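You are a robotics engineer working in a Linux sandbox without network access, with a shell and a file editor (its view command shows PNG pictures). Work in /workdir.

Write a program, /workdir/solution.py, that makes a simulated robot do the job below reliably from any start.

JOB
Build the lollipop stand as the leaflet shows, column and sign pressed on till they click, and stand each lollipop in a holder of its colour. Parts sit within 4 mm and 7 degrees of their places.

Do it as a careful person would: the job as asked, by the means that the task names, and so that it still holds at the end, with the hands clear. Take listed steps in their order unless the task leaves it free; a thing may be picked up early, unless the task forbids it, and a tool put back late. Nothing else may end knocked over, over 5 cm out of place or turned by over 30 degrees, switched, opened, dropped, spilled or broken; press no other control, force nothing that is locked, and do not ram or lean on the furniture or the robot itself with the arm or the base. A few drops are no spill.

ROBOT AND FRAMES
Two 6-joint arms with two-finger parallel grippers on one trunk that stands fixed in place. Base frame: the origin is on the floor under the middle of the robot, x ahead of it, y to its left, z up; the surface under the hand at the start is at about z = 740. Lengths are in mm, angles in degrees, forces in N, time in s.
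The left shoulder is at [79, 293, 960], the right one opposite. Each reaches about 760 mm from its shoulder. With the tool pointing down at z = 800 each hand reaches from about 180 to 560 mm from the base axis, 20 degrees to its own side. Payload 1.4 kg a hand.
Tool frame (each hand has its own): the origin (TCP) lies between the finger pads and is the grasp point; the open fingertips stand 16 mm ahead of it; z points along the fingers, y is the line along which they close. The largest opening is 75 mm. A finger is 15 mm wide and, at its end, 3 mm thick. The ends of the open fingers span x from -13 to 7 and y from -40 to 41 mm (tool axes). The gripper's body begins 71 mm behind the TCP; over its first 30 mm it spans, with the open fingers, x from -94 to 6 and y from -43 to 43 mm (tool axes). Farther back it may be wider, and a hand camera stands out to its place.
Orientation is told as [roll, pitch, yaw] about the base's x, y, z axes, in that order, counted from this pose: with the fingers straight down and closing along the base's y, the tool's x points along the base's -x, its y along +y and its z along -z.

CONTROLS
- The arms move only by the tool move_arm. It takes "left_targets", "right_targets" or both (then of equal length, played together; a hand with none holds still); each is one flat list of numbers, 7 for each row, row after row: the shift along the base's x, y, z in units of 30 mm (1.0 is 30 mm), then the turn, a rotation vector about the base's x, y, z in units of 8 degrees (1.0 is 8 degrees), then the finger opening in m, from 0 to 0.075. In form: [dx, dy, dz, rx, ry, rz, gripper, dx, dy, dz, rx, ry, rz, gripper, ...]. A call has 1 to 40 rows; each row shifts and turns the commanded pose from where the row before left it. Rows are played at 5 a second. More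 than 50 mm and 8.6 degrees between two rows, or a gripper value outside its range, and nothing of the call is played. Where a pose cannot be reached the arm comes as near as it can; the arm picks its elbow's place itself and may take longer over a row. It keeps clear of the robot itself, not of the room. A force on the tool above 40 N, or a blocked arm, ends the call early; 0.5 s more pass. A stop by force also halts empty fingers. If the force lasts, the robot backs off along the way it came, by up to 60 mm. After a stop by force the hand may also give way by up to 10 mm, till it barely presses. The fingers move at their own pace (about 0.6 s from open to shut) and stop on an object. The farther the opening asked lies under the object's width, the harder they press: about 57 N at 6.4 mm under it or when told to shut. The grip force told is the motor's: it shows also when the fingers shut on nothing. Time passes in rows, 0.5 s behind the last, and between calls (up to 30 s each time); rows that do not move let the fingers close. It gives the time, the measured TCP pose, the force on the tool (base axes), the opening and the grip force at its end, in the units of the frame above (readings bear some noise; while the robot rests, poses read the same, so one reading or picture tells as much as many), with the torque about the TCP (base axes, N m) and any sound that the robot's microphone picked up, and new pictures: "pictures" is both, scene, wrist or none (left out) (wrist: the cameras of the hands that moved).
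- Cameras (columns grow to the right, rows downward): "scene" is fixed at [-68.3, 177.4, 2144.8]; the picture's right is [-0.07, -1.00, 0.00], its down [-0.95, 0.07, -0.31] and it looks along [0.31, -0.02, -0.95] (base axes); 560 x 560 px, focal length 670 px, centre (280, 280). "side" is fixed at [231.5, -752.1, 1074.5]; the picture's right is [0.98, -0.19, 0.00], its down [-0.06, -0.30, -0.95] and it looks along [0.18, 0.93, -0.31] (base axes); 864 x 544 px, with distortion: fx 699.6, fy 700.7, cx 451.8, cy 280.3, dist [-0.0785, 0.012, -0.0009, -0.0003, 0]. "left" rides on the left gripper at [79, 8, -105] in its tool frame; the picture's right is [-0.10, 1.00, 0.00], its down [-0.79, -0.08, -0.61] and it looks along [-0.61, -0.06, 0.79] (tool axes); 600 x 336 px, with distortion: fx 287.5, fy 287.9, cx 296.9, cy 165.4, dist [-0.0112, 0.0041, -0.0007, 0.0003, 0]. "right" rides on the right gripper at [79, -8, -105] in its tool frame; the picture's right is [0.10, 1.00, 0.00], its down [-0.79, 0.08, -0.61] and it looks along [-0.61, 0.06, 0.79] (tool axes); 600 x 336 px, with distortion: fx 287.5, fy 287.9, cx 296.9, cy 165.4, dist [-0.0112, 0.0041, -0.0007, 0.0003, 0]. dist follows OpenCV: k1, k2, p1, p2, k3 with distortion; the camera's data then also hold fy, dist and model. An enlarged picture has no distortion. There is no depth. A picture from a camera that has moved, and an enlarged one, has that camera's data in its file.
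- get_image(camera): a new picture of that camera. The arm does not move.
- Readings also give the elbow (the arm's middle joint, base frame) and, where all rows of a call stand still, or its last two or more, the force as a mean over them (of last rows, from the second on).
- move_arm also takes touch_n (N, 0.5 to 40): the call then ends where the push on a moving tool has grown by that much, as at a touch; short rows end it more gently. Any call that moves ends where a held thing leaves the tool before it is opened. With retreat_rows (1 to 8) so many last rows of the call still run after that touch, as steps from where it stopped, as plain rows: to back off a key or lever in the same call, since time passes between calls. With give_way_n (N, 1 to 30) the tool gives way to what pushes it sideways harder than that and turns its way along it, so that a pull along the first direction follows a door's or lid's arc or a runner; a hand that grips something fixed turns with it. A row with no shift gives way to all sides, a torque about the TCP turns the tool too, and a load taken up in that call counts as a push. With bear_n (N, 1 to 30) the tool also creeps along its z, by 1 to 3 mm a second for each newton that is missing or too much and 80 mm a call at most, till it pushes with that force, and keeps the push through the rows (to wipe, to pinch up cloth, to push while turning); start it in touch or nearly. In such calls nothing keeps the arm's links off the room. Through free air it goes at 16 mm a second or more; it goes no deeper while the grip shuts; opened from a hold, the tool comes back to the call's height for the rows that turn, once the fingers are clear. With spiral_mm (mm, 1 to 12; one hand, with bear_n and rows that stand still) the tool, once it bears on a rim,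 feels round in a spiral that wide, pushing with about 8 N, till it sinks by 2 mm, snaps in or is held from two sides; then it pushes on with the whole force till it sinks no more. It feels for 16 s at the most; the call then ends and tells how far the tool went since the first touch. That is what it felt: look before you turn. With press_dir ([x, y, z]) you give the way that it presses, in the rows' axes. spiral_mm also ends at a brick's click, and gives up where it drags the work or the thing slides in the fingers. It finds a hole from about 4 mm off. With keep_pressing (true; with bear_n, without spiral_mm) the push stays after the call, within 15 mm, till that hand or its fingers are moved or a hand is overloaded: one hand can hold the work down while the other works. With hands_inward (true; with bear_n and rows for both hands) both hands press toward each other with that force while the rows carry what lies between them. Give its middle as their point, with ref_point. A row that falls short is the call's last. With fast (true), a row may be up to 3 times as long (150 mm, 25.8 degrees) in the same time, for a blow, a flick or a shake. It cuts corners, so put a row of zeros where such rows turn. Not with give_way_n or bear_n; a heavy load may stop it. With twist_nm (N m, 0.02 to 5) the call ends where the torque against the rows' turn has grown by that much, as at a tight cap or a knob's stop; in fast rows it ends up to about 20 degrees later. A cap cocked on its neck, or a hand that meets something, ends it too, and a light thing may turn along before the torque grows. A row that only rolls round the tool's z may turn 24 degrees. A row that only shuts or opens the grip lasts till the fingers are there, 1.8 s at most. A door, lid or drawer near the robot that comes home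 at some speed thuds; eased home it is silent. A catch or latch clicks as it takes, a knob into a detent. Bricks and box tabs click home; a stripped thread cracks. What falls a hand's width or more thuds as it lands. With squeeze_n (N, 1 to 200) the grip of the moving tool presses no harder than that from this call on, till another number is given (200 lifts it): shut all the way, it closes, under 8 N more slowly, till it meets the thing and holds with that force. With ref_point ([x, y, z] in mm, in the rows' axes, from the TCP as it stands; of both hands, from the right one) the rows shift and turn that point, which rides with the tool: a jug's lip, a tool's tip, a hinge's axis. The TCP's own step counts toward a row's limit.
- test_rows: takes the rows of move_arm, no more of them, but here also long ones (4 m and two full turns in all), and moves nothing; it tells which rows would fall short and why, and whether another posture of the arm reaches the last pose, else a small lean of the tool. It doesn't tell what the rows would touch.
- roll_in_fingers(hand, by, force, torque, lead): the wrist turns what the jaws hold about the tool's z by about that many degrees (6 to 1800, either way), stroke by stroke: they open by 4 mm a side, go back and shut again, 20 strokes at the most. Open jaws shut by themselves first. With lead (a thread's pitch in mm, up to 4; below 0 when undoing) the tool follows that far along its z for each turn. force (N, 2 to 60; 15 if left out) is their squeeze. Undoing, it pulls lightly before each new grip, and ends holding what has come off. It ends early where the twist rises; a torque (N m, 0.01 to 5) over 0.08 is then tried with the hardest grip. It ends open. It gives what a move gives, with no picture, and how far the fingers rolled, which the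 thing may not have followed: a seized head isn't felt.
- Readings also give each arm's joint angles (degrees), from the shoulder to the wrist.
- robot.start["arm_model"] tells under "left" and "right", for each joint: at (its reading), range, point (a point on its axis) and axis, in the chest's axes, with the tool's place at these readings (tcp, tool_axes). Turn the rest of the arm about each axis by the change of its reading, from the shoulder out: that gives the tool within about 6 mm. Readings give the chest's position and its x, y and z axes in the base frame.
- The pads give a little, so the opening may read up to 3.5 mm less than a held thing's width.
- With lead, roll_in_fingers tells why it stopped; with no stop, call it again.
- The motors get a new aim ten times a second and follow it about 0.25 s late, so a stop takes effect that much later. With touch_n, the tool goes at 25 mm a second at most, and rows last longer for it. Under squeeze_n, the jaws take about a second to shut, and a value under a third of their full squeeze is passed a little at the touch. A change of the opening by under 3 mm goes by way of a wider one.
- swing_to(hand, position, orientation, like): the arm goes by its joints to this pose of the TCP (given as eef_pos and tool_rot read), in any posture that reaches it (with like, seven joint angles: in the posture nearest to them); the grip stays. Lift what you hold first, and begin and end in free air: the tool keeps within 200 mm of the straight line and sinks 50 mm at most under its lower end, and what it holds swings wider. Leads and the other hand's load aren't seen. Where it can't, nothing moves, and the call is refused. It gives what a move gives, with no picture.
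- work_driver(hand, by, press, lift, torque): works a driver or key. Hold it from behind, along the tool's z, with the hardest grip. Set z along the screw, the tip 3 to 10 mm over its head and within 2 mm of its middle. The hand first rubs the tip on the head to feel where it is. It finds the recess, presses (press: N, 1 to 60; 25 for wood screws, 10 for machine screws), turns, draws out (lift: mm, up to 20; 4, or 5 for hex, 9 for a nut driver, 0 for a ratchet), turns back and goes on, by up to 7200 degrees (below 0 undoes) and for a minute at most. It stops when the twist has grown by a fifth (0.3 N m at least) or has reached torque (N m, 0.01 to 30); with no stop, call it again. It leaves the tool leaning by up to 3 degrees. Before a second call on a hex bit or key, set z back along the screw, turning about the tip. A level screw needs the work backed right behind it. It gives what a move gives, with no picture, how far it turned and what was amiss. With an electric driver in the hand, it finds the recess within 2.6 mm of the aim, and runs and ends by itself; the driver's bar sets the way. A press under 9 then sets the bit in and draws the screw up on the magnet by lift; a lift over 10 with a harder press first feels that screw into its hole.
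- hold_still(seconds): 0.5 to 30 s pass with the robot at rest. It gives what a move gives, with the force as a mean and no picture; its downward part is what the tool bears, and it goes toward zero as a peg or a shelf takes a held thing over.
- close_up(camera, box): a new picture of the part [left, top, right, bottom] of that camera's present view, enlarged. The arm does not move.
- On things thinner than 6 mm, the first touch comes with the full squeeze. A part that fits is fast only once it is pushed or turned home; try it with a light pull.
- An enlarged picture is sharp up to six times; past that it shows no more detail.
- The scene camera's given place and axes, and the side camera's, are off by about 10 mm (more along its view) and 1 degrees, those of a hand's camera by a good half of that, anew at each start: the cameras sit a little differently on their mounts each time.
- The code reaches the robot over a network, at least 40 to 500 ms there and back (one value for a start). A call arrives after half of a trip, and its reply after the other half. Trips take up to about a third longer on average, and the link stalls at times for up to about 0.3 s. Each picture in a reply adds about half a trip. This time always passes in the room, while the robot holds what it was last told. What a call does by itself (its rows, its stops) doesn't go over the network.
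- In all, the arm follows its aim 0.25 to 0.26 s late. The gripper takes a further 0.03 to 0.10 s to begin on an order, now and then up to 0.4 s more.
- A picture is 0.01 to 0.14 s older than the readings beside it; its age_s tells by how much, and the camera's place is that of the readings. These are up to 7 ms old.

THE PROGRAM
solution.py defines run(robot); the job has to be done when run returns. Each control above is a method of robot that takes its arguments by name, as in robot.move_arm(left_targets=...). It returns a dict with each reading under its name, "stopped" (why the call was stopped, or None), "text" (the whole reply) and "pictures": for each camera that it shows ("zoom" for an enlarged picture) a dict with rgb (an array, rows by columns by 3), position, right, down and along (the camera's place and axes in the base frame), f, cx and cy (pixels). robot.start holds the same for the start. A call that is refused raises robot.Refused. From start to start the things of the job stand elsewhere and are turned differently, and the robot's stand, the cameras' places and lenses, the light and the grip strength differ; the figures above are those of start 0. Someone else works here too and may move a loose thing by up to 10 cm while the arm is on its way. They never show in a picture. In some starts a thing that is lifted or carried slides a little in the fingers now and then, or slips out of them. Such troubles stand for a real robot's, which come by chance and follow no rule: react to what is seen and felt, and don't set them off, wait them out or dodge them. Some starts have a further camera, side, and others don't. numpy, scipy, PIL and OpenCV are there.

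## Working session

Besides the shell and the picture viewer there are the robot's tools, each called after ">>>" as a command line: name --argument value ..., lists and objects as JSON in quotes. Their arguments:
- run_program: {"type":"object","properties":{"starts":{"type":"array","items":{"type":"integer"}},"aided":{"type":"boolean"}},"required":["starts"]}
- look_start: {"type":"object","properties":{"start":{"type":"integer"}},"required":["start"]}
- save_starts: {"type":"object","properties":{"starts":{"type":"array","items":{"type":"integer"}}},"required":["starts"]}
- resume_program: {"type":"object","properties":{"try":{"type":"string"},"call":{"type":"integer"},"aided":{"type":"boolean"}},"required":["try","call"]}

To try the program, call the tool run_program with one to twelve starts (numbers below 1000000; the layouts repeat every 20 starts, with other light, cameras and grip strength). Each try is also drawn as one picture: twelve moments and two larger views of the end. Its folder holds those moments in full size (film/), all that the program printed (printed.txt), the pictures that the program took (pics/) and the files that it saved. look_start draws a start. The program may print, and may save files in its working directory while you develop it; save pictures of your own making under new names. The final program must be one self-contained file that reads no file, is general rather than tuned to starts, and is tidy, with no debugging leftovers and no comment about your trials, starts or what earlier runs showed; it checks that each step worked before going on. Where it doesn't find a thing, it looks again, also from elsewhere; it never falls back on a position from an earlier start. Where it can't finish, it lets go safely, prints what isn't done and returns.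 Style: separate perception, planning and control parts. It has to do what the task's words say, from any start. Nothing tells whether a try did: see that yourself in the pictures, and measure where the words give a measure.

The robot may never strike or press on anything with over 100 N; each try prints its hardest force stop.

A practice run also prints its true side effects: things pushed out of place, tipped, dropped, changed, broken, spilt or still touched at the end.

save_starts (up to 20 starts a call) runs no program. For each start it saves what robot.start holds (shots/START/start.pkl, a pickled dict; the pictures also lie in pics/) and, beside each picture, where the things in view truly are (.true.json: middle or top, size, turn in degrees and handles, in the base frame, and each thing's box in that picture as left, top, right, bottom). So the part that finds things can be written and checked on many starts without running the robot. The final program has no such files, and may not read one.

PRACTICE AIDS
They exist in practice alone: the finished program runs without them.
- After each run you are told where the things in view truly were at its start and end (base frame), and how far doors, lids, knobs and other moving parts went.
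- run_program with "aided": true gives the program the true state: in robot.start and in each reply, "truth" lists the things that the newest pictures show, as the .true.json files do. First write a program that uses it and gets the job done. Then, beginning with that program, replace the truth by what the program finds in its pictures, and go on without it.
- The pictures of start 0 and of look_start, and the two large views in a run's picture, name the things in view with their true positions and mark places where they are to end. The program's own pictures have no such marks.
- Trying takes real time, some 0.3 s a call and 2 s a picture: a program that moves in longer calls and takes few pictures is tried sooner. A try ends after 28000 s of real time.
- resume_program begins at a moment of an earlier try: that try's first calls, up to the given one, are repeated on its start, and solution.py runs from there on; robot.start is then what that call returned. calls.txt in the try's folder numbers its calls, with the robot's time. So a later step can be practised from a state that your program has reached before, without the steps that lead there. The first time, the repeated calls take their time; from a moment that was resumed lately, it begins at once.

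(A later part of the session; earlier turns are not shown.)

```bash
cd /workdir; cat dev/parts/20_perception.py
```

```text
# ======================================================================================
# Perception
# ======================================================================================

def likeness(rgb, colour):
    """How much white-balanced pixels have one of the strong colours, from about 0 to 1."""
    r, g, b = rgb[..., 0], rgb[..., 1], rgb[..., 2]
    excess = {"red": lambda: r - np.maximum(g, b) - np.abs(g - b),
              "green": lambda: 1.2 * (g - np.maximum(r, b)),
              "purple": lambda: 1.2 * np.minimum(b - g, 3 * (r - g)),
              "yellow": lambda: 1.5 * (g - b) - 1.5 * np.maximum(r - g - 0.8 * (g - b), 2 * (g - r)).clip(0),
              "printed": lambda: 1.15 * (r - g) + 0.3 * (g - b) - np.maximum(b - r, 0)}[colour]()
    return np.clip(excess / (np.maximum(np.maximum(r, g), b) + 10), 0, 1)


def sample(image, pixels, outside=0):
    """Values of an image at pixel positions (..., 2)."""
    flat = np.asarray(pixels, np.float32).reshape(-1, 2)
    padded = np.resize(flat, (-(-len(flat) // 1024), 1024, 2))
    values = cv2.remap(image, padded, None, cv2.INTER_LINEAR, borderValue=(outside,) * 4)
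    values = values.reshape(-1, *image.shape[2:])[:len(flat)]
    return values.reshape(*np.shape(pixels)[:-1], *image.shape[2:])


def camera_pose(picture):
    left, _, right = np.linalg.svd(np.c_[picture["right"], picture["down"], picture["along"]])
    return pose(left @ right, picture["position"])


class Lens:
    """The projection of a camera, from points in its own axes to pixels."""

    def __init__(self, picture):
        self.focal = np.array([picture["f"], picture.get("fy", picture["f"])])
        self.centre = np.array([picture["cx"], picture["cy"]]) - 0.5
        self.radial = np.array(picture.get("dist", (0, 0))[:2], float)
        self.size = np.array(picture["rgb"].shape[1::-1])

    def _stretch(self, flat):
        square = np.minimum((flat ** 2).sum(axis=-1, keepdims=True), 2.0)
        return 1 + square * (self.radial[0] + square * self.radial[1])

    def pixels(self, points):
        flat = points[..., :2] / np.maximum(points[..., 2:], 1.0)
        return flat * self._stretch(flat) * self.focal + self.centre

    def ray(self, pixel):
        flat = bent = (np.asarray(pixel) - self.centre) / self.focal
        for _ in range(3):
            flat = bent / self._stretch(flat)
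        return unit(np.r_[flat, 1.0])

    def shows(self, pixels, border=3):
        return ((pixels > border) & (pixels < self.size - 1 - border)).all(axis=-1)


class View:
    """A white-balanced picture with the place of its camera."""

    def __init__(self, picture, place):
        self.lens = Lens(picture)
        self.pose = place
        image = picture["rgb"].astype(np.float32)
        pixels = image[::4, ::4].reshape(-1, 3)
        grey = pixels[(pixels.min(1) > 0.72 * pixels.max(1)) & (pixels.min(1) > 50) & (pixels.max(1) < 245)]
        tint = np.median(grey / grey.mean(1, keepdims=True), axis=0) if len(grey) > 200 else np.ones(3)
        self.image = image / tint.astype(np.float32)
        self.grey = self.image.mean(axis=2)
        self._masks = {}

    @property
    def eye(self):
        return self.pose[:3, 3]

    def pixels(self, points):
        return self.lens.pixels(apply(inverse(self.pose), points))

    def on_plane(self, pixel, height):
        ray = self.pose[:3, :3] @ self.lens.ray(pixel)
        return self.eye + ray * (height - self.eye[2]) / min(ray[2], -1e-3)

    def scale(self, point):
        """Pixels to the millimetre at a point."""
        return self.lens.focal[0] / max(apply(inverse(self.pose), point)[2], 1.0)

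    def mask(self, colour):
        if colour not in self._masks:
            self._masks[colour] = np.clip((likeness(self.image, colour) - 0.2) / 0.2, 0, 1)
        return self._masks[colour]


# ---- Fitting a model to the edges in a picture ---------------------------------------

def outline(thing, solid, view, spacing):
    """Points on a solid's outline (in the thing's axes) and their outward normals in the picture."""
    pixels = view.pixels(apply(thing.pose, solid.points))
    first = cv2.convexHull(pixels.astype(np.float32), returnPoints=False)[:, 0]
    second = np.roll(first, -1)
    sides = pixels[second] - pixels[first]
    lengths = np.linalg.norm(sides, axis=1) + 1e-9
    ends = np.r_[0, np.cumsum(lengths)]
    spacing = max(spacing, ends[-1] / 400)
    marks = np.arange(spacing / 2, ends[-1], spacing)
    k = np.searchsorted(ends, marks) - 1
    depths = np.maximum(apply(inverse(view.pose) @ thing.pose, solid.points)[:, 2], 1.0)
    share = (marks - ends[k]) / lengths[k]
    share = share / depths[second[k]] / (share / depths[second[k]] + (1 - share) / depths[first[k]])
    points = solid.points[first[k]] * (1 - share[:, None]) + solid.points[second[k]] * share[:, None]
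    return points, np.c_[sides[k, 1], -sides[k, 0]] / lengths[k, None]


def visible_outline(thing, solid, view, others, spacing=4):
    points, normals = outline(thing, solid, view, spacing)
    placed = apply(thing.pose, points)
    keep = view.lens.shows(view.pixels(placed))
    if solid.shown:
        keep &= solid.shown(points, apply(inverse(thing.pose), view.eye))
    for other in [thing, *others]:
        if keep.any():
            keep[keep] = ~other.hides(placed[keep], view.eye, skip=solid if other is thing else None)
    return points[keep], normals[keep]


def nearest_edges(view, pixels, normals, colour, reach):
    """Along each normal, the offset of the likeliest edge of a solid of that colour (or NaN)."""
    offsets = np.arange(-np.ceil(reach) - 5, np.ceil(reach) + 5.1, 0.5)
    across = np.c_[-normals[:, 1], normals[:, 0]]
    lines = pixels[:, None] + offsets[None, :, None] * normals[:, None]
    lines = np.clip([lines + side * across[:, None] for side in (-1, 0, 1)], 0, view.lens.size - 1)
    profiles = sample(view.image, lines).mean(axis=0)
    slopes = 2 * np.linalg.norm(gaussian_filter1d(profiles, 1.5, axis=1, order=1), axis=2)
    smooth = gaussian_filter1d(profiles, 1.0, axis=1)
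    inside, outside = np.roll(smooth, 4, axis=1), np.roll(smooth, -4, axis=1)
    contrast = slopes / (smooth.max(axis=2) + 25)
    if colour in ("white", "dark"):
        neutral = inside.min(axis=2) + 12 > 0.72 * inside.max(axis=2)
        brighter = inside.mean(axis=2) > outside.mean(axis=2)
        merit = np.sqrt(contrast) * neutral * (np.where(brighter, 1, 0.7) if colour == "white" else ~brighter)
    else:
        step = likeness(inside, colour) - likeness(outside, colour)
        merit = np.sqrt(contrast) * np.where(step > 0.12, np.sqrt(np.abs(step)), 0)
    peaks = (slopes >= np.roll(slopes, 1, axis=1)) & (slopes > np.roll(slopes, -1, axis=1)) & (contrast > 0.022)
    merit = merit * peaks * (np.abs(offsets) <= reach) * np.exp(-0.7 * (offsets / reach) ** 2)
    best, rows = np.clip(merit.argmax(axis=1), 1, len(offsets) - 2), np.arange(len(pixels))
    before, peak, after = (slopes[rows, best + k] for k in (-1, 0, 1))
    fraction = 0.5 * (before - after) / np.minimum(before - 2 * peak + after, -1e-6)
    return np.where(merit[rows, best] > 0, offsets[best] + 0.5 * fraction, np.nan)


def trace(thing, view, others, reach):
    """Outline points of a thing (base frame), with their normals and the edge found for each."""
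    traced = [np.zeros((0, 7))]
    for solid in (solid for solid in thing.solids if solid.colour):
        points, normals = visible_outline(thing, solid, view, others)
        if len(points):
            points = apply(thing.pose, points)
            pixels = view.pixels(points)
            offsets = nearest_edges(view, pixels, normals, solid.colour, reach)
            traced.append(np.c_[points, normals, pixels + offsets[:, None] * normals])
    traced = np.vstack(traced)
    return traced[:, :3], traced[:, 3:5], traced[:, 5:]


class Fit:
    """A fitted pose, its covariance in its own axes, and the share of the outline that was seen."""

    def __init__(self, place, covariance=None, support=0.0, count=0):
        self.pose = place
        self.covariance = covariance
        self.support = support
        self.count = count
        self.merit = support * count ** 0.25


def fit_pose(thing, view, spread, reach=4.0, others=()):
    """Move a thing till its outline lies on the picture's edges.

    spread: how far it may shift along and turn about the base's axes.
    reach: how many mm off the outline may be at first.
    """
    start = current = thing.pose
    axes = np.kron(np.eye(2), start[:3, :3])
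    prior = axes.T @ np.diag(1 / np.square(spread, dtype=float)) @ axes
    widest = np.clip(reach * view.scale(thing.middle), 3, 40)
    for window in [*np.geomspace(widest, 2.5, 2 + int(np.log2(widest / 2.5) * 1.3)), 2.5]:
        points, normals, edges = trace(Thing(thing.kind, current, thing.solids), view, others, window)
        found = ~np.isnan(edges[:, 0])
        if found.sum() < 12:
            return Fit(start)
        local, normals, edges = apply(inverse(current), points[found]), normals[found], edges[found]

        def misfit(place):
            return ((view.pixels(apply(place, local)) - edges) * normals).sum(axis=1)

        for _ in range(3):
            errors = misfit(current)
            slopes = np.array([misfit(nudged(current, step)) - errors for step in np.eye(6) * 0.01]).T * 100
            weights = 0.25 / (1 + (errors / max(window / 4, 0.7)) ** 2)
            information = (slopes.T * weights) @ slopes + prior
            pull = slopes.T @ (weights * errors) + prior @ difference(start, current)
            current = nudged(current, -np.linalg.solve(information, pull))
    close = int((np.abs(misfit(current)) < 1.3).sum())
    return Fit(current, np.linalg.inv(information), close / len(points), close)


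def best_fit(candidates, view, spread, reach=4.0, others=()):
    fits = [fit_pose(candidate, view, spread, reach, others) for candidate in candidates]
    return max(fits, key=lambda fit: fit.merit)


def search_fit(candidates, view, spread, reach=4.0, others=()):
    """The best fit of a thing on the table; while it is poor, fits are begun anew from all around it."""
    kind, best = candidates[0].kind, best_fit(candidates, view, spread, reach, others)
    for _ in range(3):
        if best.support > 0.88:
            break
        place = best.pose
        around = [shift(*offset) @ place for offset in rings([(2.5 * reach, 0)], 6)]
        turned = [pose(rotation(angle * UP) @ place[:3, :3], place[:3, 3]) for angle in (12, -12, 28, -28, 45)]
        other = best_fit([Thing(kind, each) for each in around + turned], view, spread, reach, others)
        if other.merit < 1.03 * best.merit:
            break
        best = other
    return best


def stick_direction(view, tool, ball, angle, spread):
    """The pose of a held lollipop with its ball at that point of the tool, and how plainly its stick ends.

    Tries sticks within spread degrees of the angle for edges along their sides and at their end.
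    """
    light = cv2.GaussianBlur(np.log(view.image + 25), (0, 0), max(0.6, 0.2 * view.scale(apply(tool, ball))))
    centre, steps, counts = np.array([angle, 0.0]), np.array([1.0, 0.6]), (int(spread), int(spread))
    for _ in range(2):
        grid = centre + steps * np.stack(np.meshgrid(*[np.arange(-n, n + 1) for n in counts]), -1).reshape(-1, 2)
        poses = tool @ shift(*ball) @ turn("y", grid[:, 0] + 180) @ turn("x", grid[:, 1])
        way = -poses[:, None, :3, 2]
        tips = poses[:, None, :3, 3] + STICK_REACH * way
        sideways = unit(np.cross(way, tips - view.eye))
        rim = unit(np.cross(sideways, way))

        def step(first, second):
            values = sample(light, np.clip(view.pixels(np.array([first, second])), 0, view.lens.size - 1))
            return np.sqrt(np.linalg.norm(values[0] - values[1], axis=-1).clip(0, 0.6))

        def flanks(distances):
            axis = tips + np.array(distances)[:, None] * way
            return np.mean([step(axis + k * (STICK_RADIUS - 0.6) * sideways, axis + k * (STICK_RADIUS + 0.6) * sideways)
                            for k in (1, -1)], axis=(0, 2))

        slant = np.radians([-50, -25, 0, 25, 50])[:, None]
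        outward = np.cos(slant) * rim * np.sign((rim * (view.eye - tips)).sum(-1))[..., None] + np.sin(slant) * sideways
        end = tips + (STICK_RADIUS - 0.3) * outward - 0.4 * way
        ending = step(end - 1.3 * way, end + 1.3 * way).mean(axis=1)
        ending += flanks([-1.5, -3, -4.5, -6]) - flanks([4, 5.5, 7, 8.5])
        ending *= view.lens.shows(view.pixels(tips[:, 0] + 4 * way[:, 0]), 1)
        scores = 2 * flanks(np.arange(-52, -6, 3)) + ending - 0.1 * ((grid[:, 0] - angle) / spread) ** 2
        best = scores.argmax()
        centre, steps, counts = grid[best], steps / 4, (5, 4)
    return poses[best], ending[best], scores[best] - ending[best]


def stick_in_holder(view, mouth, colour):
    """Whether a stick covers the far side of a holder's rim, and leaves its near side in full colour."""
    toward = unit((view.eye - mouth) * (1, 1, 0))
    across = np.cross(UP, toward)

    def least_colour(radius, angles, depths):
        ring = radius * (np.outer(np.cos(np.radians(angles)), toward) + np.outer(np.sin(np.radians(angles)), across))
        values = np.mean([likeness(sample(view.image, view.pixels(mouth + ring - depth * UP)), colour)
                          for depth in depths], axis=0)
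        values = gaussian_filter1d(values, 1.0)
        return values.min() / max(values.max(), 0.2)

    near, far = least_colour(7.5, np.arange(-48, 49, 4), (1, 2.5, 4)), least_colour(6, np.arange(112, 249, 5), (0,))
    trace_log("!mouth", near, far)
    return near > 0.45 and far < 0.35


# ---- Finding things on the table -----------------------------------------------------

class Plan:
    """A picture resampled on a level plane, as a map with x along its rows and y along its columns."""

    CELL, BORDER = 2.0, 96.0

    def __init__(self, view, height, region):
        self.view = view
        xs, ys = np.meshgrid(*(np.arange(low - self.BORDER, high + self.BORDER, self.CELL) for low, high in region),
                             indexing="ij")
        self.places = np.stack([xs, ys, np.full(xs.shape, height)], axis=-1)
        self.within = ((self.places[..., :2] >= np.min(region, 1)) & (self.places[..., :2] <= np.max(region, 1))).all(-1)
        self.pixels = view.pixels(self.places)

    def of(self, image):
        cell = self.CELL * self.view.scale(self.view.on_plane(self.view.lens.size / 2, TABLE_HEIGHT))
        return sample(cv2.GaussianBlur(image, (0, 0), max(0.3, 0.4 * cell)), self.pixels)

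    def around(self, values, inner, outer):
        """Mean of a map over a ring round each cell."""
        steps = np.arange(-(outer // self.CELL), outer // self.CELL + 1) * self.CELL
        radii = np.hypot(*np.meshgrid(steps, steps))
        ring = ((radii >= inner) & (radii <= outer)).astype(np.float32)
        return cv2.filter2D(values, -1, ring / ring.sum(), borderType=cv2.BORDER_CONSTANT)

    def at_offset(self, values, offset):
        return np.roll(values, np.round(-np.asarray(offset) / self.CELL).astype(int), axis=(0, 1))

    def peaks(self, score, floor, apart):
        """(cell, xy) of the local maxima over floor, the best first."""
        tops = (score == maximum_filter(score, int(apart / self.CELL) * 2 + 1)) & (score > floor) & self.within
        cells = sorted(map(tuple, np.argwhere(tops)), key=lambda cell: -score[cell])
        return [(cell, self.places[cell][:2]) for cell in cells]


def find_base(view, table, region):
    """A dark disc with a bright post, on a lighter table."""
    plan = Plan(view, table + 12, region)
    light = np.log(plan.of(view.grey) + 10)
    ways = rings([(1, 0)], 24)[:, :2]
    rim = np.mean([np.clip(plan.at_offset(light, 90 * way) - plan.at_offset(light, 68 * way), -0.25, 0.25)
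                   for way in ways], axis=0)
    for cell, xy in plan.peaks(rim, 0.12, 60)[:4]:
        top = sample(view.grey, view.pixels(rings([(r, table + 52) for r in (0, 7, 14)], 8, xy)))
        disc = plan.around(light, 40, 66)[cell]
        even = plan.around(light ** 2, 40, 66)[cell] - disc ** 2 < 0.3 ** 2
        if even and np.log(np.percentile(top, 80) + 10) > disc + 0.35:
            return Thing("base", resting_pose("base", xy, 0, table))
    return None


def find_tier(kind, view, height, region):
    """The ring of coloured holders of a tier whose foot is at that height: [(score, thing)]."""
    plan = Plan(view, height + 15, region)
    spots = {}
    for colour in {colour for colour, _ in HOLDERS[kind]}:
        mask = plan.of(view.mask(colour))
        spots[colour] = np.clip(plan.around(mask, 0, 7) - 1.5 * plan.around(mask, 13, 19), 0, 0.6) / 0.6
    yaws = np.arange(0, 90, 3.0)
    scores = np.array([np.mean([plan.at_offset(spots[colour], apply(turn("z", yaw), (*centre, 0))[:2])
                                for colour, centre in HOLDERS[kind]], axis=0) for yaw in yaws])
    best = scores.max(axis=0)
    return [(best[cell], Thing(kind, resting_pose(kind, xy, yaws[scores[:, cell[0], cell[1]].argmax()], height)))
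            for cell, xy in plan.peaks(best, 0.5 if kind == "large tier" else 0.6, 40)]


def silhouette(thing, view, corner, shape, colours):
    """Where a thing shows those colours, in a window of the picture."""
    canvas = np.zeros(shape, np.float32)
    for solid in sorted(thing.solids, key=lambda s: -np.linalg.norm(apply(thing.pose, s.centre) - view.eye)):
        hull = cv2.convexHull(np.round((view.pixels(apply(thing.pose, solid.points)) - corner) * 8).astype(np.int32))
        cv2.fillConvexPoly(canvas, hull, float(solid.colour in colours), shift=3)
    return canvas


def find_tall_part(kind, view, table, region):
    """The column or the sign, standing or lying, from the shape of its patch of colour: [(score, thing)]."""
    colours = ("yellow",) if kind == "column" else ("red", "printed")
    mask = (view.mask("yellow" if kind == "column" else "printed") > 0.3).astype(np.uint8)
    size = int(8 * view.scale(view.on_plane(view.lens.size / 2, table))) | 1
    mask = cv2.morphologyEx(mask, cv2.MORPH_CLOSE, cv2.getStructuringElement(cv2.MORPH_ELLIPSE, (size, size)))
    count, labels, boxes, centres = cv2.connectedComponentsWithStats(mask)
    found = []
    for label in range(1, count):
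        spot = view.on_plane(centres[label], table + 45)
        area = boxes[label, 4] / view.scale(spot) ** 2
        if not (800 < area < 16000 and all(low < v < high for v, (low, high) in zip(spot, region))):
            continue
        border = int(60 * view.scale(spot))
        corner = np.maximum(boxes[label, :2] - border, 0)
        window = np.s_[corner[1]:boxes[label, 1] + boxes[label, 3] + border,
                       corner[0]:boxes[label, 0] + boxes[label, 2] + border]
        patch = (labels[window] == label).astype(np.float32)
        if kind == "sign" and (view.mask("red")[window] * patch).sum() < 0.4 * patch.sum():
            continue
        options = []
        for lying, heading in [(False, a) for a in range(0, 90, 10)] + [(True, a) for a in range(0, 360, 10)]:
            level = table + (17 if lying else 60)
            xy = view.on_plane(centres[label], level)
            for _ in range(3):
                guess = Thing(kind, resting_pose(kind, xy, heading, table, lying))
                drawn = silhouette(guess, view, corner, patch.shape, colours)
                moments = cv2.moments(drawn)
                middle = corner + np.array([moments["m10"], moments["m01"]]) / max(moments["m00"], 1)
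                xy = xy + view.on_plane(centres[label], level) - view.on_plane(middle, level)
            options.append(((drawn * patch).sum() / np.maximum(drawn, patch).sum() - 0.06 * lying, guess))
        found.append(max(options, key=lambda option: option[0]))
    return [(score, thing) for score, thing in found if score > 0.55]


def stick_heading(view, xy, table):
    """The heading of a lying lollipop with its ball at xy, and how plainly its stick shows."""
    headings = np.arange(0, 360, 1.5)
    poses = shift(xy[0], xy[1], 0) @ turn("z", headings) @ resting_pose("red", (0, 0), 0, table)
    points = apply(poses, [(0, 0, -along) for along in np.arange(27, 78, 2.5)])
    sideways = 4.8 * unit(np.cross(points - view.eye, poses[:, None, :3, 2]))
    light = cv2.GaussianBlur(view.image.min(axis=2), (0, 0), max(0.4, 0.6 * view.scale(poses[0, :3, 3])))
    middle, left, right = (sample(light, view.pixels(points + k * sideways)) for k in (0, 1, -1))
    ridges = (middle - (left + right) / 2 - np.abs(left - right) / 4) / (middle + 10)
    scores = gaussian_filter1d(np.clip(ridges, -0.05, 0.16).mean(axis=1), 1.0, mode="wrap")
    return headings[scores.argmax()], scores.max()


def find_lollipops(colour, view, table, region):
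    """Lollipops lying at that height, each a ball of colour with a bright stick: [(score, thing)]."""
    plan = Plan(view, table + BALL_RADIUS, region)
    mask = plan.of(view.mask(colour))
    fill, beside = plan.around(mask, 0, 13), plan.around(mask, 20, 26)
    found = []
    for cell, xy in plan.peaks(np.where(beside < 0.3, fill, 0), 0.42, 14):
        heading, plainness = stick_heading(view, xy, table)
        if plainness > 0.02 and all(np.linalg.norm(other.position[:2] - xy) > 20 for _, other in found):
            score = fill[cell] - beside[cell] + 4 * min(plainness, 0.1)
            found.append((score, Thing(colour, resting_pose(colour, xy, heading, table))))
    return found


def find_leaflet(view, base):
    """The leaflet's easel behind the base, as an obstacle: a bright sheet leaning back."""
    width, back, top = 210, 149, 257
    sheet = np.array([(0, -width, 0), (0, width, 0), (back, width, top), (back, -width, top)], float)
    shares = np.linspace(0.08, 0.92, 10)[:, None]
    rim = np.vstack([a + shares * (b - a) for a, b in zip(sheet, np.roll(sheet, -1, axis=0))])
    inward = np.repeat(unit(np.roll(sheet, -2, axis=0) - np.roll(sheet, -1, axis=0)), len(shares), axis=0)
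    paper = cv2.GaussianBlur(np.log(view.image[..., :2].mean(axis=2) + 10), (0, 0), 0.8)
    centre, steps = np.array([base.position[0] + 210, base.position[1], 0]), np.array([9, 9, 3.0])
    for counts in ((13, 26, 13), (4, 4, 4)):
        grid = centre + steps * np.stack(np.meshgrid(*[np.arange(-n, n + 1) for n in counts]), -1).reshape(-1, 3)
        poses = turn("z", grid[:, 2])
        poses[:, :3, 3] = np.c_[grid[:, :2], np.full(len(grid), base.position[2])]
        inside, outside = (sample(paper, view.pixels(apply(poses, rim + k * inward)), np.nan) for k in (6, -6))
        scores = np.nan_to_num(np.clip(inside - outside, -0.1, 0.12)).mean(axis=1)
        centre, steps = grid[scores.argmax()], steps / 4
    easel = Solid([*sheet, (230, -width, 0), (230, width, 0)])
    return Thing("leaflet", poses[scores.argmax()], [easel], doubt=8.0)


def find_things(view, table, region, kinds, known=()):
    """Things of those kinds that rest on the table within region ((x from, to), (y from, to)), the best first.

    What belongs to the known things, or lies behind them, is left out.
    """
    found = []
    for kind in sorted(kinds, key=lambda kind: kind in LOLLIPOPS):
        finder = find_tier if kind in HOLDERS else find_lollipops if kind in LOLLIPOPS else find_tall_part
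        for score, thing in sorted(finder(kind, view, table, region), key=lambda option: -option[0]):
            middle = thing.middle[None]
            taken = [*known, *(other for _, other in found if other.kind in PARTS)]
            if not any(other.distance(middle, np.zeros(1), 20)[0] < 5 or other.hides(middle, view.eye)[0]
                       for other in taken):
                found.append((score, thing))
                if kind in PARTS:
                    break
    trace_log("found", [(t.kind, round(float(s), 2), t.position) for s, t in found])
    return [thing for _, thing in found]


def mosaic(wide, tiles, factor):
    """A picture enlarged by factor, with close-ups laid over their parts of it."""
    size = np.array(wide["rgb"].shape[1::-1]) * factor
    big = {**wide, **{key: wide[key] * factor for key in ("f", "cx", "cy")}}
    big["rgb"] = cv2.resize(wide["rgb"], tuple(size), interpolation=cv2.INTER_CUBIC)
    for tile in tiles:
        scale = big["f"] / tile["f"]
        corner = np.array([big["cx"] - scale * tile["cx"], big["cy"] - scale * tile["cy"]]) + (scale - 1) / 2
        cv2.warpAffine(tile["rgb"], np.c_[np.eye(2) * scale, corner], tuple(size), big["rgb"],
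                       borderMode=cv2.BORDER_TRANSPARENT)
    return big
```

```bash
cd /workdir; cat dev/parts/28_world.py
```

```text
# ---- What is known of the table ------------------------------------------------------

class World:
    """The loose things, the obstacles, and the stand as far as it is built."""

    ROBOT = Thing("robot", np.eye(4), [box_solid((-40, 186), (-405, 405), (826, 900)),
                                       box_solid((-80, 80), (-80, 80), (826, 1600))])
    TABLE = [box_solid((100, 1100), (-1100, 1100), (-40, 0))]

    def __init__(self, calibration):
        self.calibration = calibration
        self.leaflet = Thing("leaflet", np.eye(4), [box_solid((620, 1000), (-400, 500), (700, 1000))])
        self.loose = []
        self.built = []
        self.filled = []

    @property
    def table(self):
        return self.calibration.table

    def part(self, kind):
        return Thing(kind, self.calibration.landmark(kind))

    def seat(self, kind):
        """Where a part belongs; the same turned by quarter turns is as good."""
        if kind in ("small tier", "sign") and "column" in self.built:
            return self.part("column").pose @ shift(0, 0, SEAT_HEIGHTS[kind] - SEAT_HEIGHTS["column"])
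        return self.part("base").pose @ shift(0, 0, SEAT_HEIGHTS[kind])

    def free_holders(self, colour):
        return [(tier, k) for tier in HOLDERS for k, (shade, _) in enumerate(HOLDERS[tier])
                if shade == colour and (tier, k) not in self.filled]

    def remaining(self):
        """What is not yet in its place, in the order of the leaflet."""
        return [kind for kind in STEPS
                for _ in (self.free_holders(kind) if kind in LOLLIPOPS else {kind} - {*self.built})]

    def missing(self):
        """What is neither in its place nor known to lie on the table."""
        return Counter(self.remaining()) - Counter(thing.kind for thing in self.loose)

    def mouth(self, holder):
        """The middle of the rim of a holder (tier, number)."""
        tier, number = holder
        return apply(self.part(tier).pose, (*HOLDERS[tier][number][1], TIER_HEIGHT))

    def standing(self, holder):
        """The lollipop as it stands, or will stand, in a holder."""
        tier, number = holder
        colour, centre = HOLDERS[tier][number]
        return Thing(colour, self.part(tier).pose @ shift(*centre, TIER_HEIGHT - HOLDER_DEPTH + STICK_REACH), doubt=3.0)

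    def stand(self):
        return [self.part(kind) for kind in self.built] + [self.standing(holder) for holder in self.filled]

    def things(self, but=None):
        return self.stand() + [thing for thing in [*self.loose, self.leaflet] if thing is not but]

    def obstacles(self, but=None):
        return [self.ROBOT, Thing("table", shift(0, 0, self.table), self.TABLE), *self.things(but)]


class Eyes:
    """Takes pictures, and keeps the world and the calibration up to date with them."""

    REGION = ((120, 860), (-640, 760))
    ON_TABLE = (30, 30, 0.3, 0.15, 0.15, 30)

    def __init__(self, robot, world):
        self.robot, self.world, self.calibration = robot, world, world.calibration
        self.lenses = {side: Lens(robot.start["pictures"][side]) for side in SIDES}
        self.scene = self.base = None
        self.scene_pose = camera_pose(robot.start["pictures"]["scene"])
        self.pairs = []
        self.dismissed = []

    # The scene camera

    def _scene_view(self):
        wide = self.robot.get_image(camera="scene")["pictures"]["scene"]
        view = View(wide, self.scene_pose)
        factor = int(np.clip(np.ceil(0.8 / view.scale(np.array([400, 50, TABLE_HEIGHT]))), 2, 3))
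        xs, ys = (np.linspace(*span, 30) for span in self.REGION)
        pixels = view.pixels(np.array(list(itertools.product(xs, ys, [TABLE_HEIGHT]))))
        tile = view.lens.size // factor
        corners = np.unique(pixels[view.lens.shows(pixels)] // tile, axis=0).astype(int) * tile
        tiles = [self.robot.close_up(camera="scene", box=np.r_[corner, corner + tile].tolist())["pictures"]["zoom"]
                 for corner in corners]
        return View(mosaic(wide, tiles, factor), self.scene_pose)

    def survey(self):
        """Find the loose things anew from above; the arms have to be parked."""
        world = self.world
        self.scene = self._scene_view()
        world.loose = []
        if not world.built:
            base = find_base(self.scene, world.table, self.REGION)
            if base:
                self._take_base(base)
                base.pixel = self.scene.pixels(base.middle)
        self._take_things(self.scene, self.REGION)
        for thing in world.loose:
            thing.pixel = self.scene.pixels(thing.middle)

    def _take_base(self, base):
        self.calibration.anchor("base", base.pose, self.ON_TABLE)
        self.world.built.append("base")
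        self.base = base
        self.world.leaflet = find_leaflet(self.scene, base)
        self.world.leaflet.pixel = self.scene.pixels(self.world.leaflet.middle)

    def _take_things(self, view, region):
        world = self.world
        for thing in find_things(view, world.table, region, list(world.missing()), world.things()):
            known = [other.position for other in world.loose + self.dismissed if other.kind == thing.kind]
            if thing.kind in world.missing() and all(np.linalg.norm(thing.position - p) > 24 for p in known):
                thing.doubt = 5.0 if len(self.pairs) > 1 else 25.0
                world.loose.append(thing)

    def scan(self, arm, region):
        """Look for the missing things with a hand camera."""
        view = self._hand_view(arm)
        base = not self.world.built and find_base(view, self.world.table, region)
        if base:
            self._take_base(base)
        self._take_things(view, region)

    def _align_scene(self, pixel, point):
        """Correct the scene camera, and all that it alone has seen, by a point that a hand camera has measured."""
        given = camera_pose(self.robot.start["pictures"]["scene"])
        self.pairs.append((self.scene.lens.ray(pixel), point))
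        rays, points = (np.array(column) for column in zip(*self.pairs))

        def misses(change):
            seen = apply(inverse(nudged(given, change)), points)
            off = np.cross(seen, rays) / 2
            return np.r_[(off / (1 + (off ** 2).sum(axis=1, keepdims=True) / 9) ** 0.35).ravel(),
                         change / (12, 12, 20, 1.2, 1.2, 1.2)]

        self.scene.pose = self.scene_pose = nudged(given, least_squares(misses, np.zeros(6)).x)
        for thing in self.world.things():
            if thing.pixel is not None:
                thing.pose = shift(*self.scene.on_plane(thing.pixel, thing.middle[2]) - thing.middle) @ thing.pose
                thing.doubt = min(thing.doubt, 8.0 if len(self.pairs) < 4 else 5.0)

    def unchanged(self):
        """Whether the loose things that the scene camera can see still show their colours in their places."""
        view = View(self.robot.get_image(camera="scene")["pictures"]["scene"], self.scene_pose)
        for thing in self.world.loose:
            colour = {"large tier": "green", "small tier": "purple", "column": "yellow", "sign": "red"}
            solids = [s for s in thing.solids if s.colour == colour.get(thing.kind, thing.kind)]
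            points = apply(thing.pose, [solid.centre for solid in solids])
            hidden = np.any([other.hides(points, view.eye) for other in self.world.obstacles(thing)], axis=0)
            points = points[view.lens.shows(view.pixels(points)) & ~hidden]
            around = points[:, None] + rings([(0, 0), (5, 0), (9, 0)], 8)
            if len(points) and sample(view.mask(solids[0].colour), view.pixels(around)).max(axis=1).mean() < 0.4:
                trace_log("!changed", thing.kind, thing.position)
                return False
        return True

    # The hand cameras

    def _hand_view(self, arm, things=(), margin=10.0):
        """A picture from a hand's camera, enlarged so far that it still shows the things."""
        side, lens = arm.side, self.lenses[arm.side]
        self.calibration.new_picture(side)
        box = np.r_[0, 0, lens.size]
        if things:
            back = inverse(self.calibration.camera(side, arm.read_joints))
            points = np.vstack([apply(back @ thing.pose, solid.points) for thing in things for solid in thing.solids])
            pixels, border = lens.pixels(points), margin * lens.focal[0] / max(points[:, 2].mean(), 100)
            low, high = pixels.min(axis=0) - border, pixels.max(axis=0) + border
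            size = np.clip((np.minimum(high, lens.size) - np.maximum(low, 0)) / lens.size, 0.3, 1).max() * lens.size
            corner = np.clip((np.minimum(high, lens.size) + np.maximum(low, 0) - size) / 2, 0, lens.size - size)
            box = np.r_[corner, corner + size]
        if box[2] - box[0] > 0.9 * lens.size[0]:
            picture = self.robot.get_image(camera=side)["pictures"][side]
        else:
            picture = self.robot.close_up(camera=side, box=box.round().astype(int).tolist())["pictures"]["zoom"]
        arm.read_pose = camera_pose(picture) @ inverse(self.calibration.mounts[side])
        trace_log("ctx", side, self.calibration.camera(side, arm.read_joints), arm.pose, arm.gap, arm.load, [(t.kind, t.pose) for t in self.world.things() if t.kind != "leaflet"], self.world.table)
        return View(picture, self.calibration.camera(side, arm.read_joints))

    def _in_the_way(self, arm, kind=None, but=None):
        """All that may hide a thing from a hand's camera."""
        things = [thing for thing in self.world.things(but) if thing.kind != kind] + hand_things(arm.pose, arm.gap)
        return things + ([Thing(arm.load.kind, arm.pose @ arm.load.pose)] if arm.load else [])

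    def _observe(self, arm, view, kind, fit):
        seen = nearest_turn(fit.pose, self.calibration.landmark(kind))
        axes = np.kron(np.eye(2), seen[:3, :3].T @ fit.pose[:3, :3])
        taken = self.calibration.observe(arm.side, arm.read_joints, kind, inverse(view.pose) @ seen,
                                         axes @ fit.covariance @ axes.T)
        view.pose = self.calibration.camera(arm.side, arm.read_joints)
        return taken

    def _fit_on_table(self, arm, view, thing, search):
        kind, table = thing.kind, self.world.table
        region = [(v - search, v + search) for v in thing.middle[:2]]
        others = self._in_the_way(arm, "base" if kind == "base" else None, thing)
        found = []
        for height in (0, -18, 18) if search > 80 else (0,) if search > 20 else ():
            options = [find_base(view, table + height, region)] if kind == "base" else \
                find_things(view, table + height, region, [kind], self.world.stand())
            found += sorted(filter(None, options), key=lambda other: np.linalg.norm(other.middle - thing.middle))[:1]
        if kind not in LOLLIPOPS:
            reach = 8 if search > 80 or kind == "base" else 4
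            fit = search_fit([thing, *found], view, (20, 20, 20, 5, 5, 20), reach, others)
            return fit, fit.support > (0.85 if kind == "base" else 0.75)
        guesses = found if search > 20 else [thing]
        fit = best_fit(guesses, view, (8, 8, 0.7, 0.3, 0.3, 4), 4, others) if guesses else Fit(thing.pose)
        return fit, fit.support > 0.5

    def measure(self, arm, thing, search=60.0):
        """Measure a thing that rests on the table within search mm of where it is thought to be."""
        kind, table = thing.kind, self.world.table
        view = self._hand_view(arm, [thing], search * 0.7)
        trace_log("guess", thing, search)
        fit, good = self._fit_on_table(arm, view, thing, search)
        trace_log("!measure", kind, fit.support, fit.count, fit.pose[:3, 3] - thing.position)
        trace_log("fit", Thing(kind, fit.pose), view.pose)
        if not good or fit.count < 25:
            return False
        seen = Thing(kind, fit.pose)
        place = resting_pose(kind, seen.middle, heading_of(seen), table, is_lying(seen))
        if kind not in LOLLIPOPS:
            if thing.sightings and self._observe(arm, view, kind, fit):
                thing.sightings += 1
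            else:
                self.calibration.anchor(kind, place, self.ON_TABLE)
                thing.sightings = int(self._observe(arm, view, kind, fit))
            place = self.calibration.landmark(kind) if thing.sightings else seen.pose
        pixel, thing.pixel, thing.pose, thing.doubt = thing.pixel, None, place, 0.0
        if pixel is not None:
            self._align_scene(pixel, thing.middle)
        return True

    def check_stand(self, arm, kinds, view=None):
        """Refine the calibration on built parts; returns those that were seen to be in their places."""
        view = view or self._hand_view(arm, [self.world.part(kind) for kind in kinds])
        seen = []
        for kind in kinds:
            fit = fit_pose(self.world.part(kind), view, (5, 5, 5, 2, 2, 4), 4, self._in_the_way(arm, kind))
            trace_log("!stand", kind, fit.support, fit.count)
            trace_log("fit", Thing(kind, fit.pose), view.pose)
            if fit.support > 0.5 and fit.count > 40 and self._observe(arm, view, kind, fit):
                seen.append(kind)
        return seen

    def check_load(self, arm, landmarks=(), spread=8.0):
        """Measure how a thing sits in the fingers, and the arm's pose by parts of the stand; False if it can't."""
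        load = arm.load
        shown = [Thing(load.kind, arm.pose @ load.pose), *(self.world.part(kind) for kind in landmarks)]
        view = self._hand_view(arm, shown, 10 + spread)
        tool, fingers = arm.pose, hand_things(arm.pose, arm.gap)
        if load.kind in LOLLIPOPS:
            balls = [Thing(load.kind, tool @ shift(x, 0, z) @ load.pose, SOLIDS[load.kind][:1])
                     for x, z in ((0, 0), (4, 0), (-4, 0), (0, 5))]
            fit = fit_pose(balls[0], view, (2, 2, 2, 0.1, 0.1, 0.1), 3, fingers)
            if fit.support < 0.7:
                fit = best_fit(balls, view, (4, 4, 4, 0.1, 0.1, 0.1), 4, fingers)
            ball = apply(inverse(tool), fit.pose[:3, 3])
            place, ending, flank = stick_direction(view, tool, ball, stick_angle(load.pose), spread)
            good = fit.support > 0.45 and ending > 0.25
            trace_log("!ball", fit.support, fit.count, ball, "stick", stick_angle(inverse(tool) @ place), (inverse(tool) @ place)[1, 2] * 57.3, ending, flank)
        else:
            guess = Thing(load.kind, tool @ load.pose)
            fit = fit_pose(guess, view, (3, 3, 3, 3, 3, 3), 4, fingers)
            if fit.support < 0.7:
                slid = [Thing(load.kind, tool @ turn("y", a) @ shift(x, 0, z) @ load.pose)
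                        for a in (0, 7, -7, 15, -15) for x, z in ((0, 0), (5, 3), (-5, 3))]
                fit = best_fit(slid, view, (6, 6, 6, 5, 5, 5), 5, fingers)
            place, good = fit.pose, fit.support > 0.5
            trace_log("!held", fit.support, fit.count, difference(tool @ load.pose, place))
        trace_log("fit", Thing(load.kind, place), view.pose)
        if good:
            load.pose = inverse(tool) @ place
        self.check_stand(arm, landmarks, view)
        return good

    def in_holder(self, arm, holder):
        """Whether the held lollipop's stick goes into the holder."""
        tier = self.world.part(holder[0])
        view = self._hand_view(arm, [tier])
        self.check_stand(arm, [tier.kind], view)
        return stick_in_holder(view, self.world.mouth(holder), arm.load.kind)

    def stands(self, arm, holder):
        """Whether a lollipop stands upright in its holder."""
        lollipop = self.world.standing(holder)
        view = self._hand_view(arm, [lollipop], 15)
        ball = Thing(lollipop.kind, lollipop.pose, lollipop.solids[:1])
        fit = fit_pose(ball, view, (6, 6, 2, 0.1, 0.1, 0.1), 8, hand_things(arm.pose, arm.gap))
        off = fit.pose[:3, 3] - lollipop.position
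        trace_log("!stands", fit.support, fit.count, off)
        trace_log("fit", Thing(ball.kind, fit.pose), view.pose)
        return fit.support > 0.4 and np.linalg.norm(off) < 11
```

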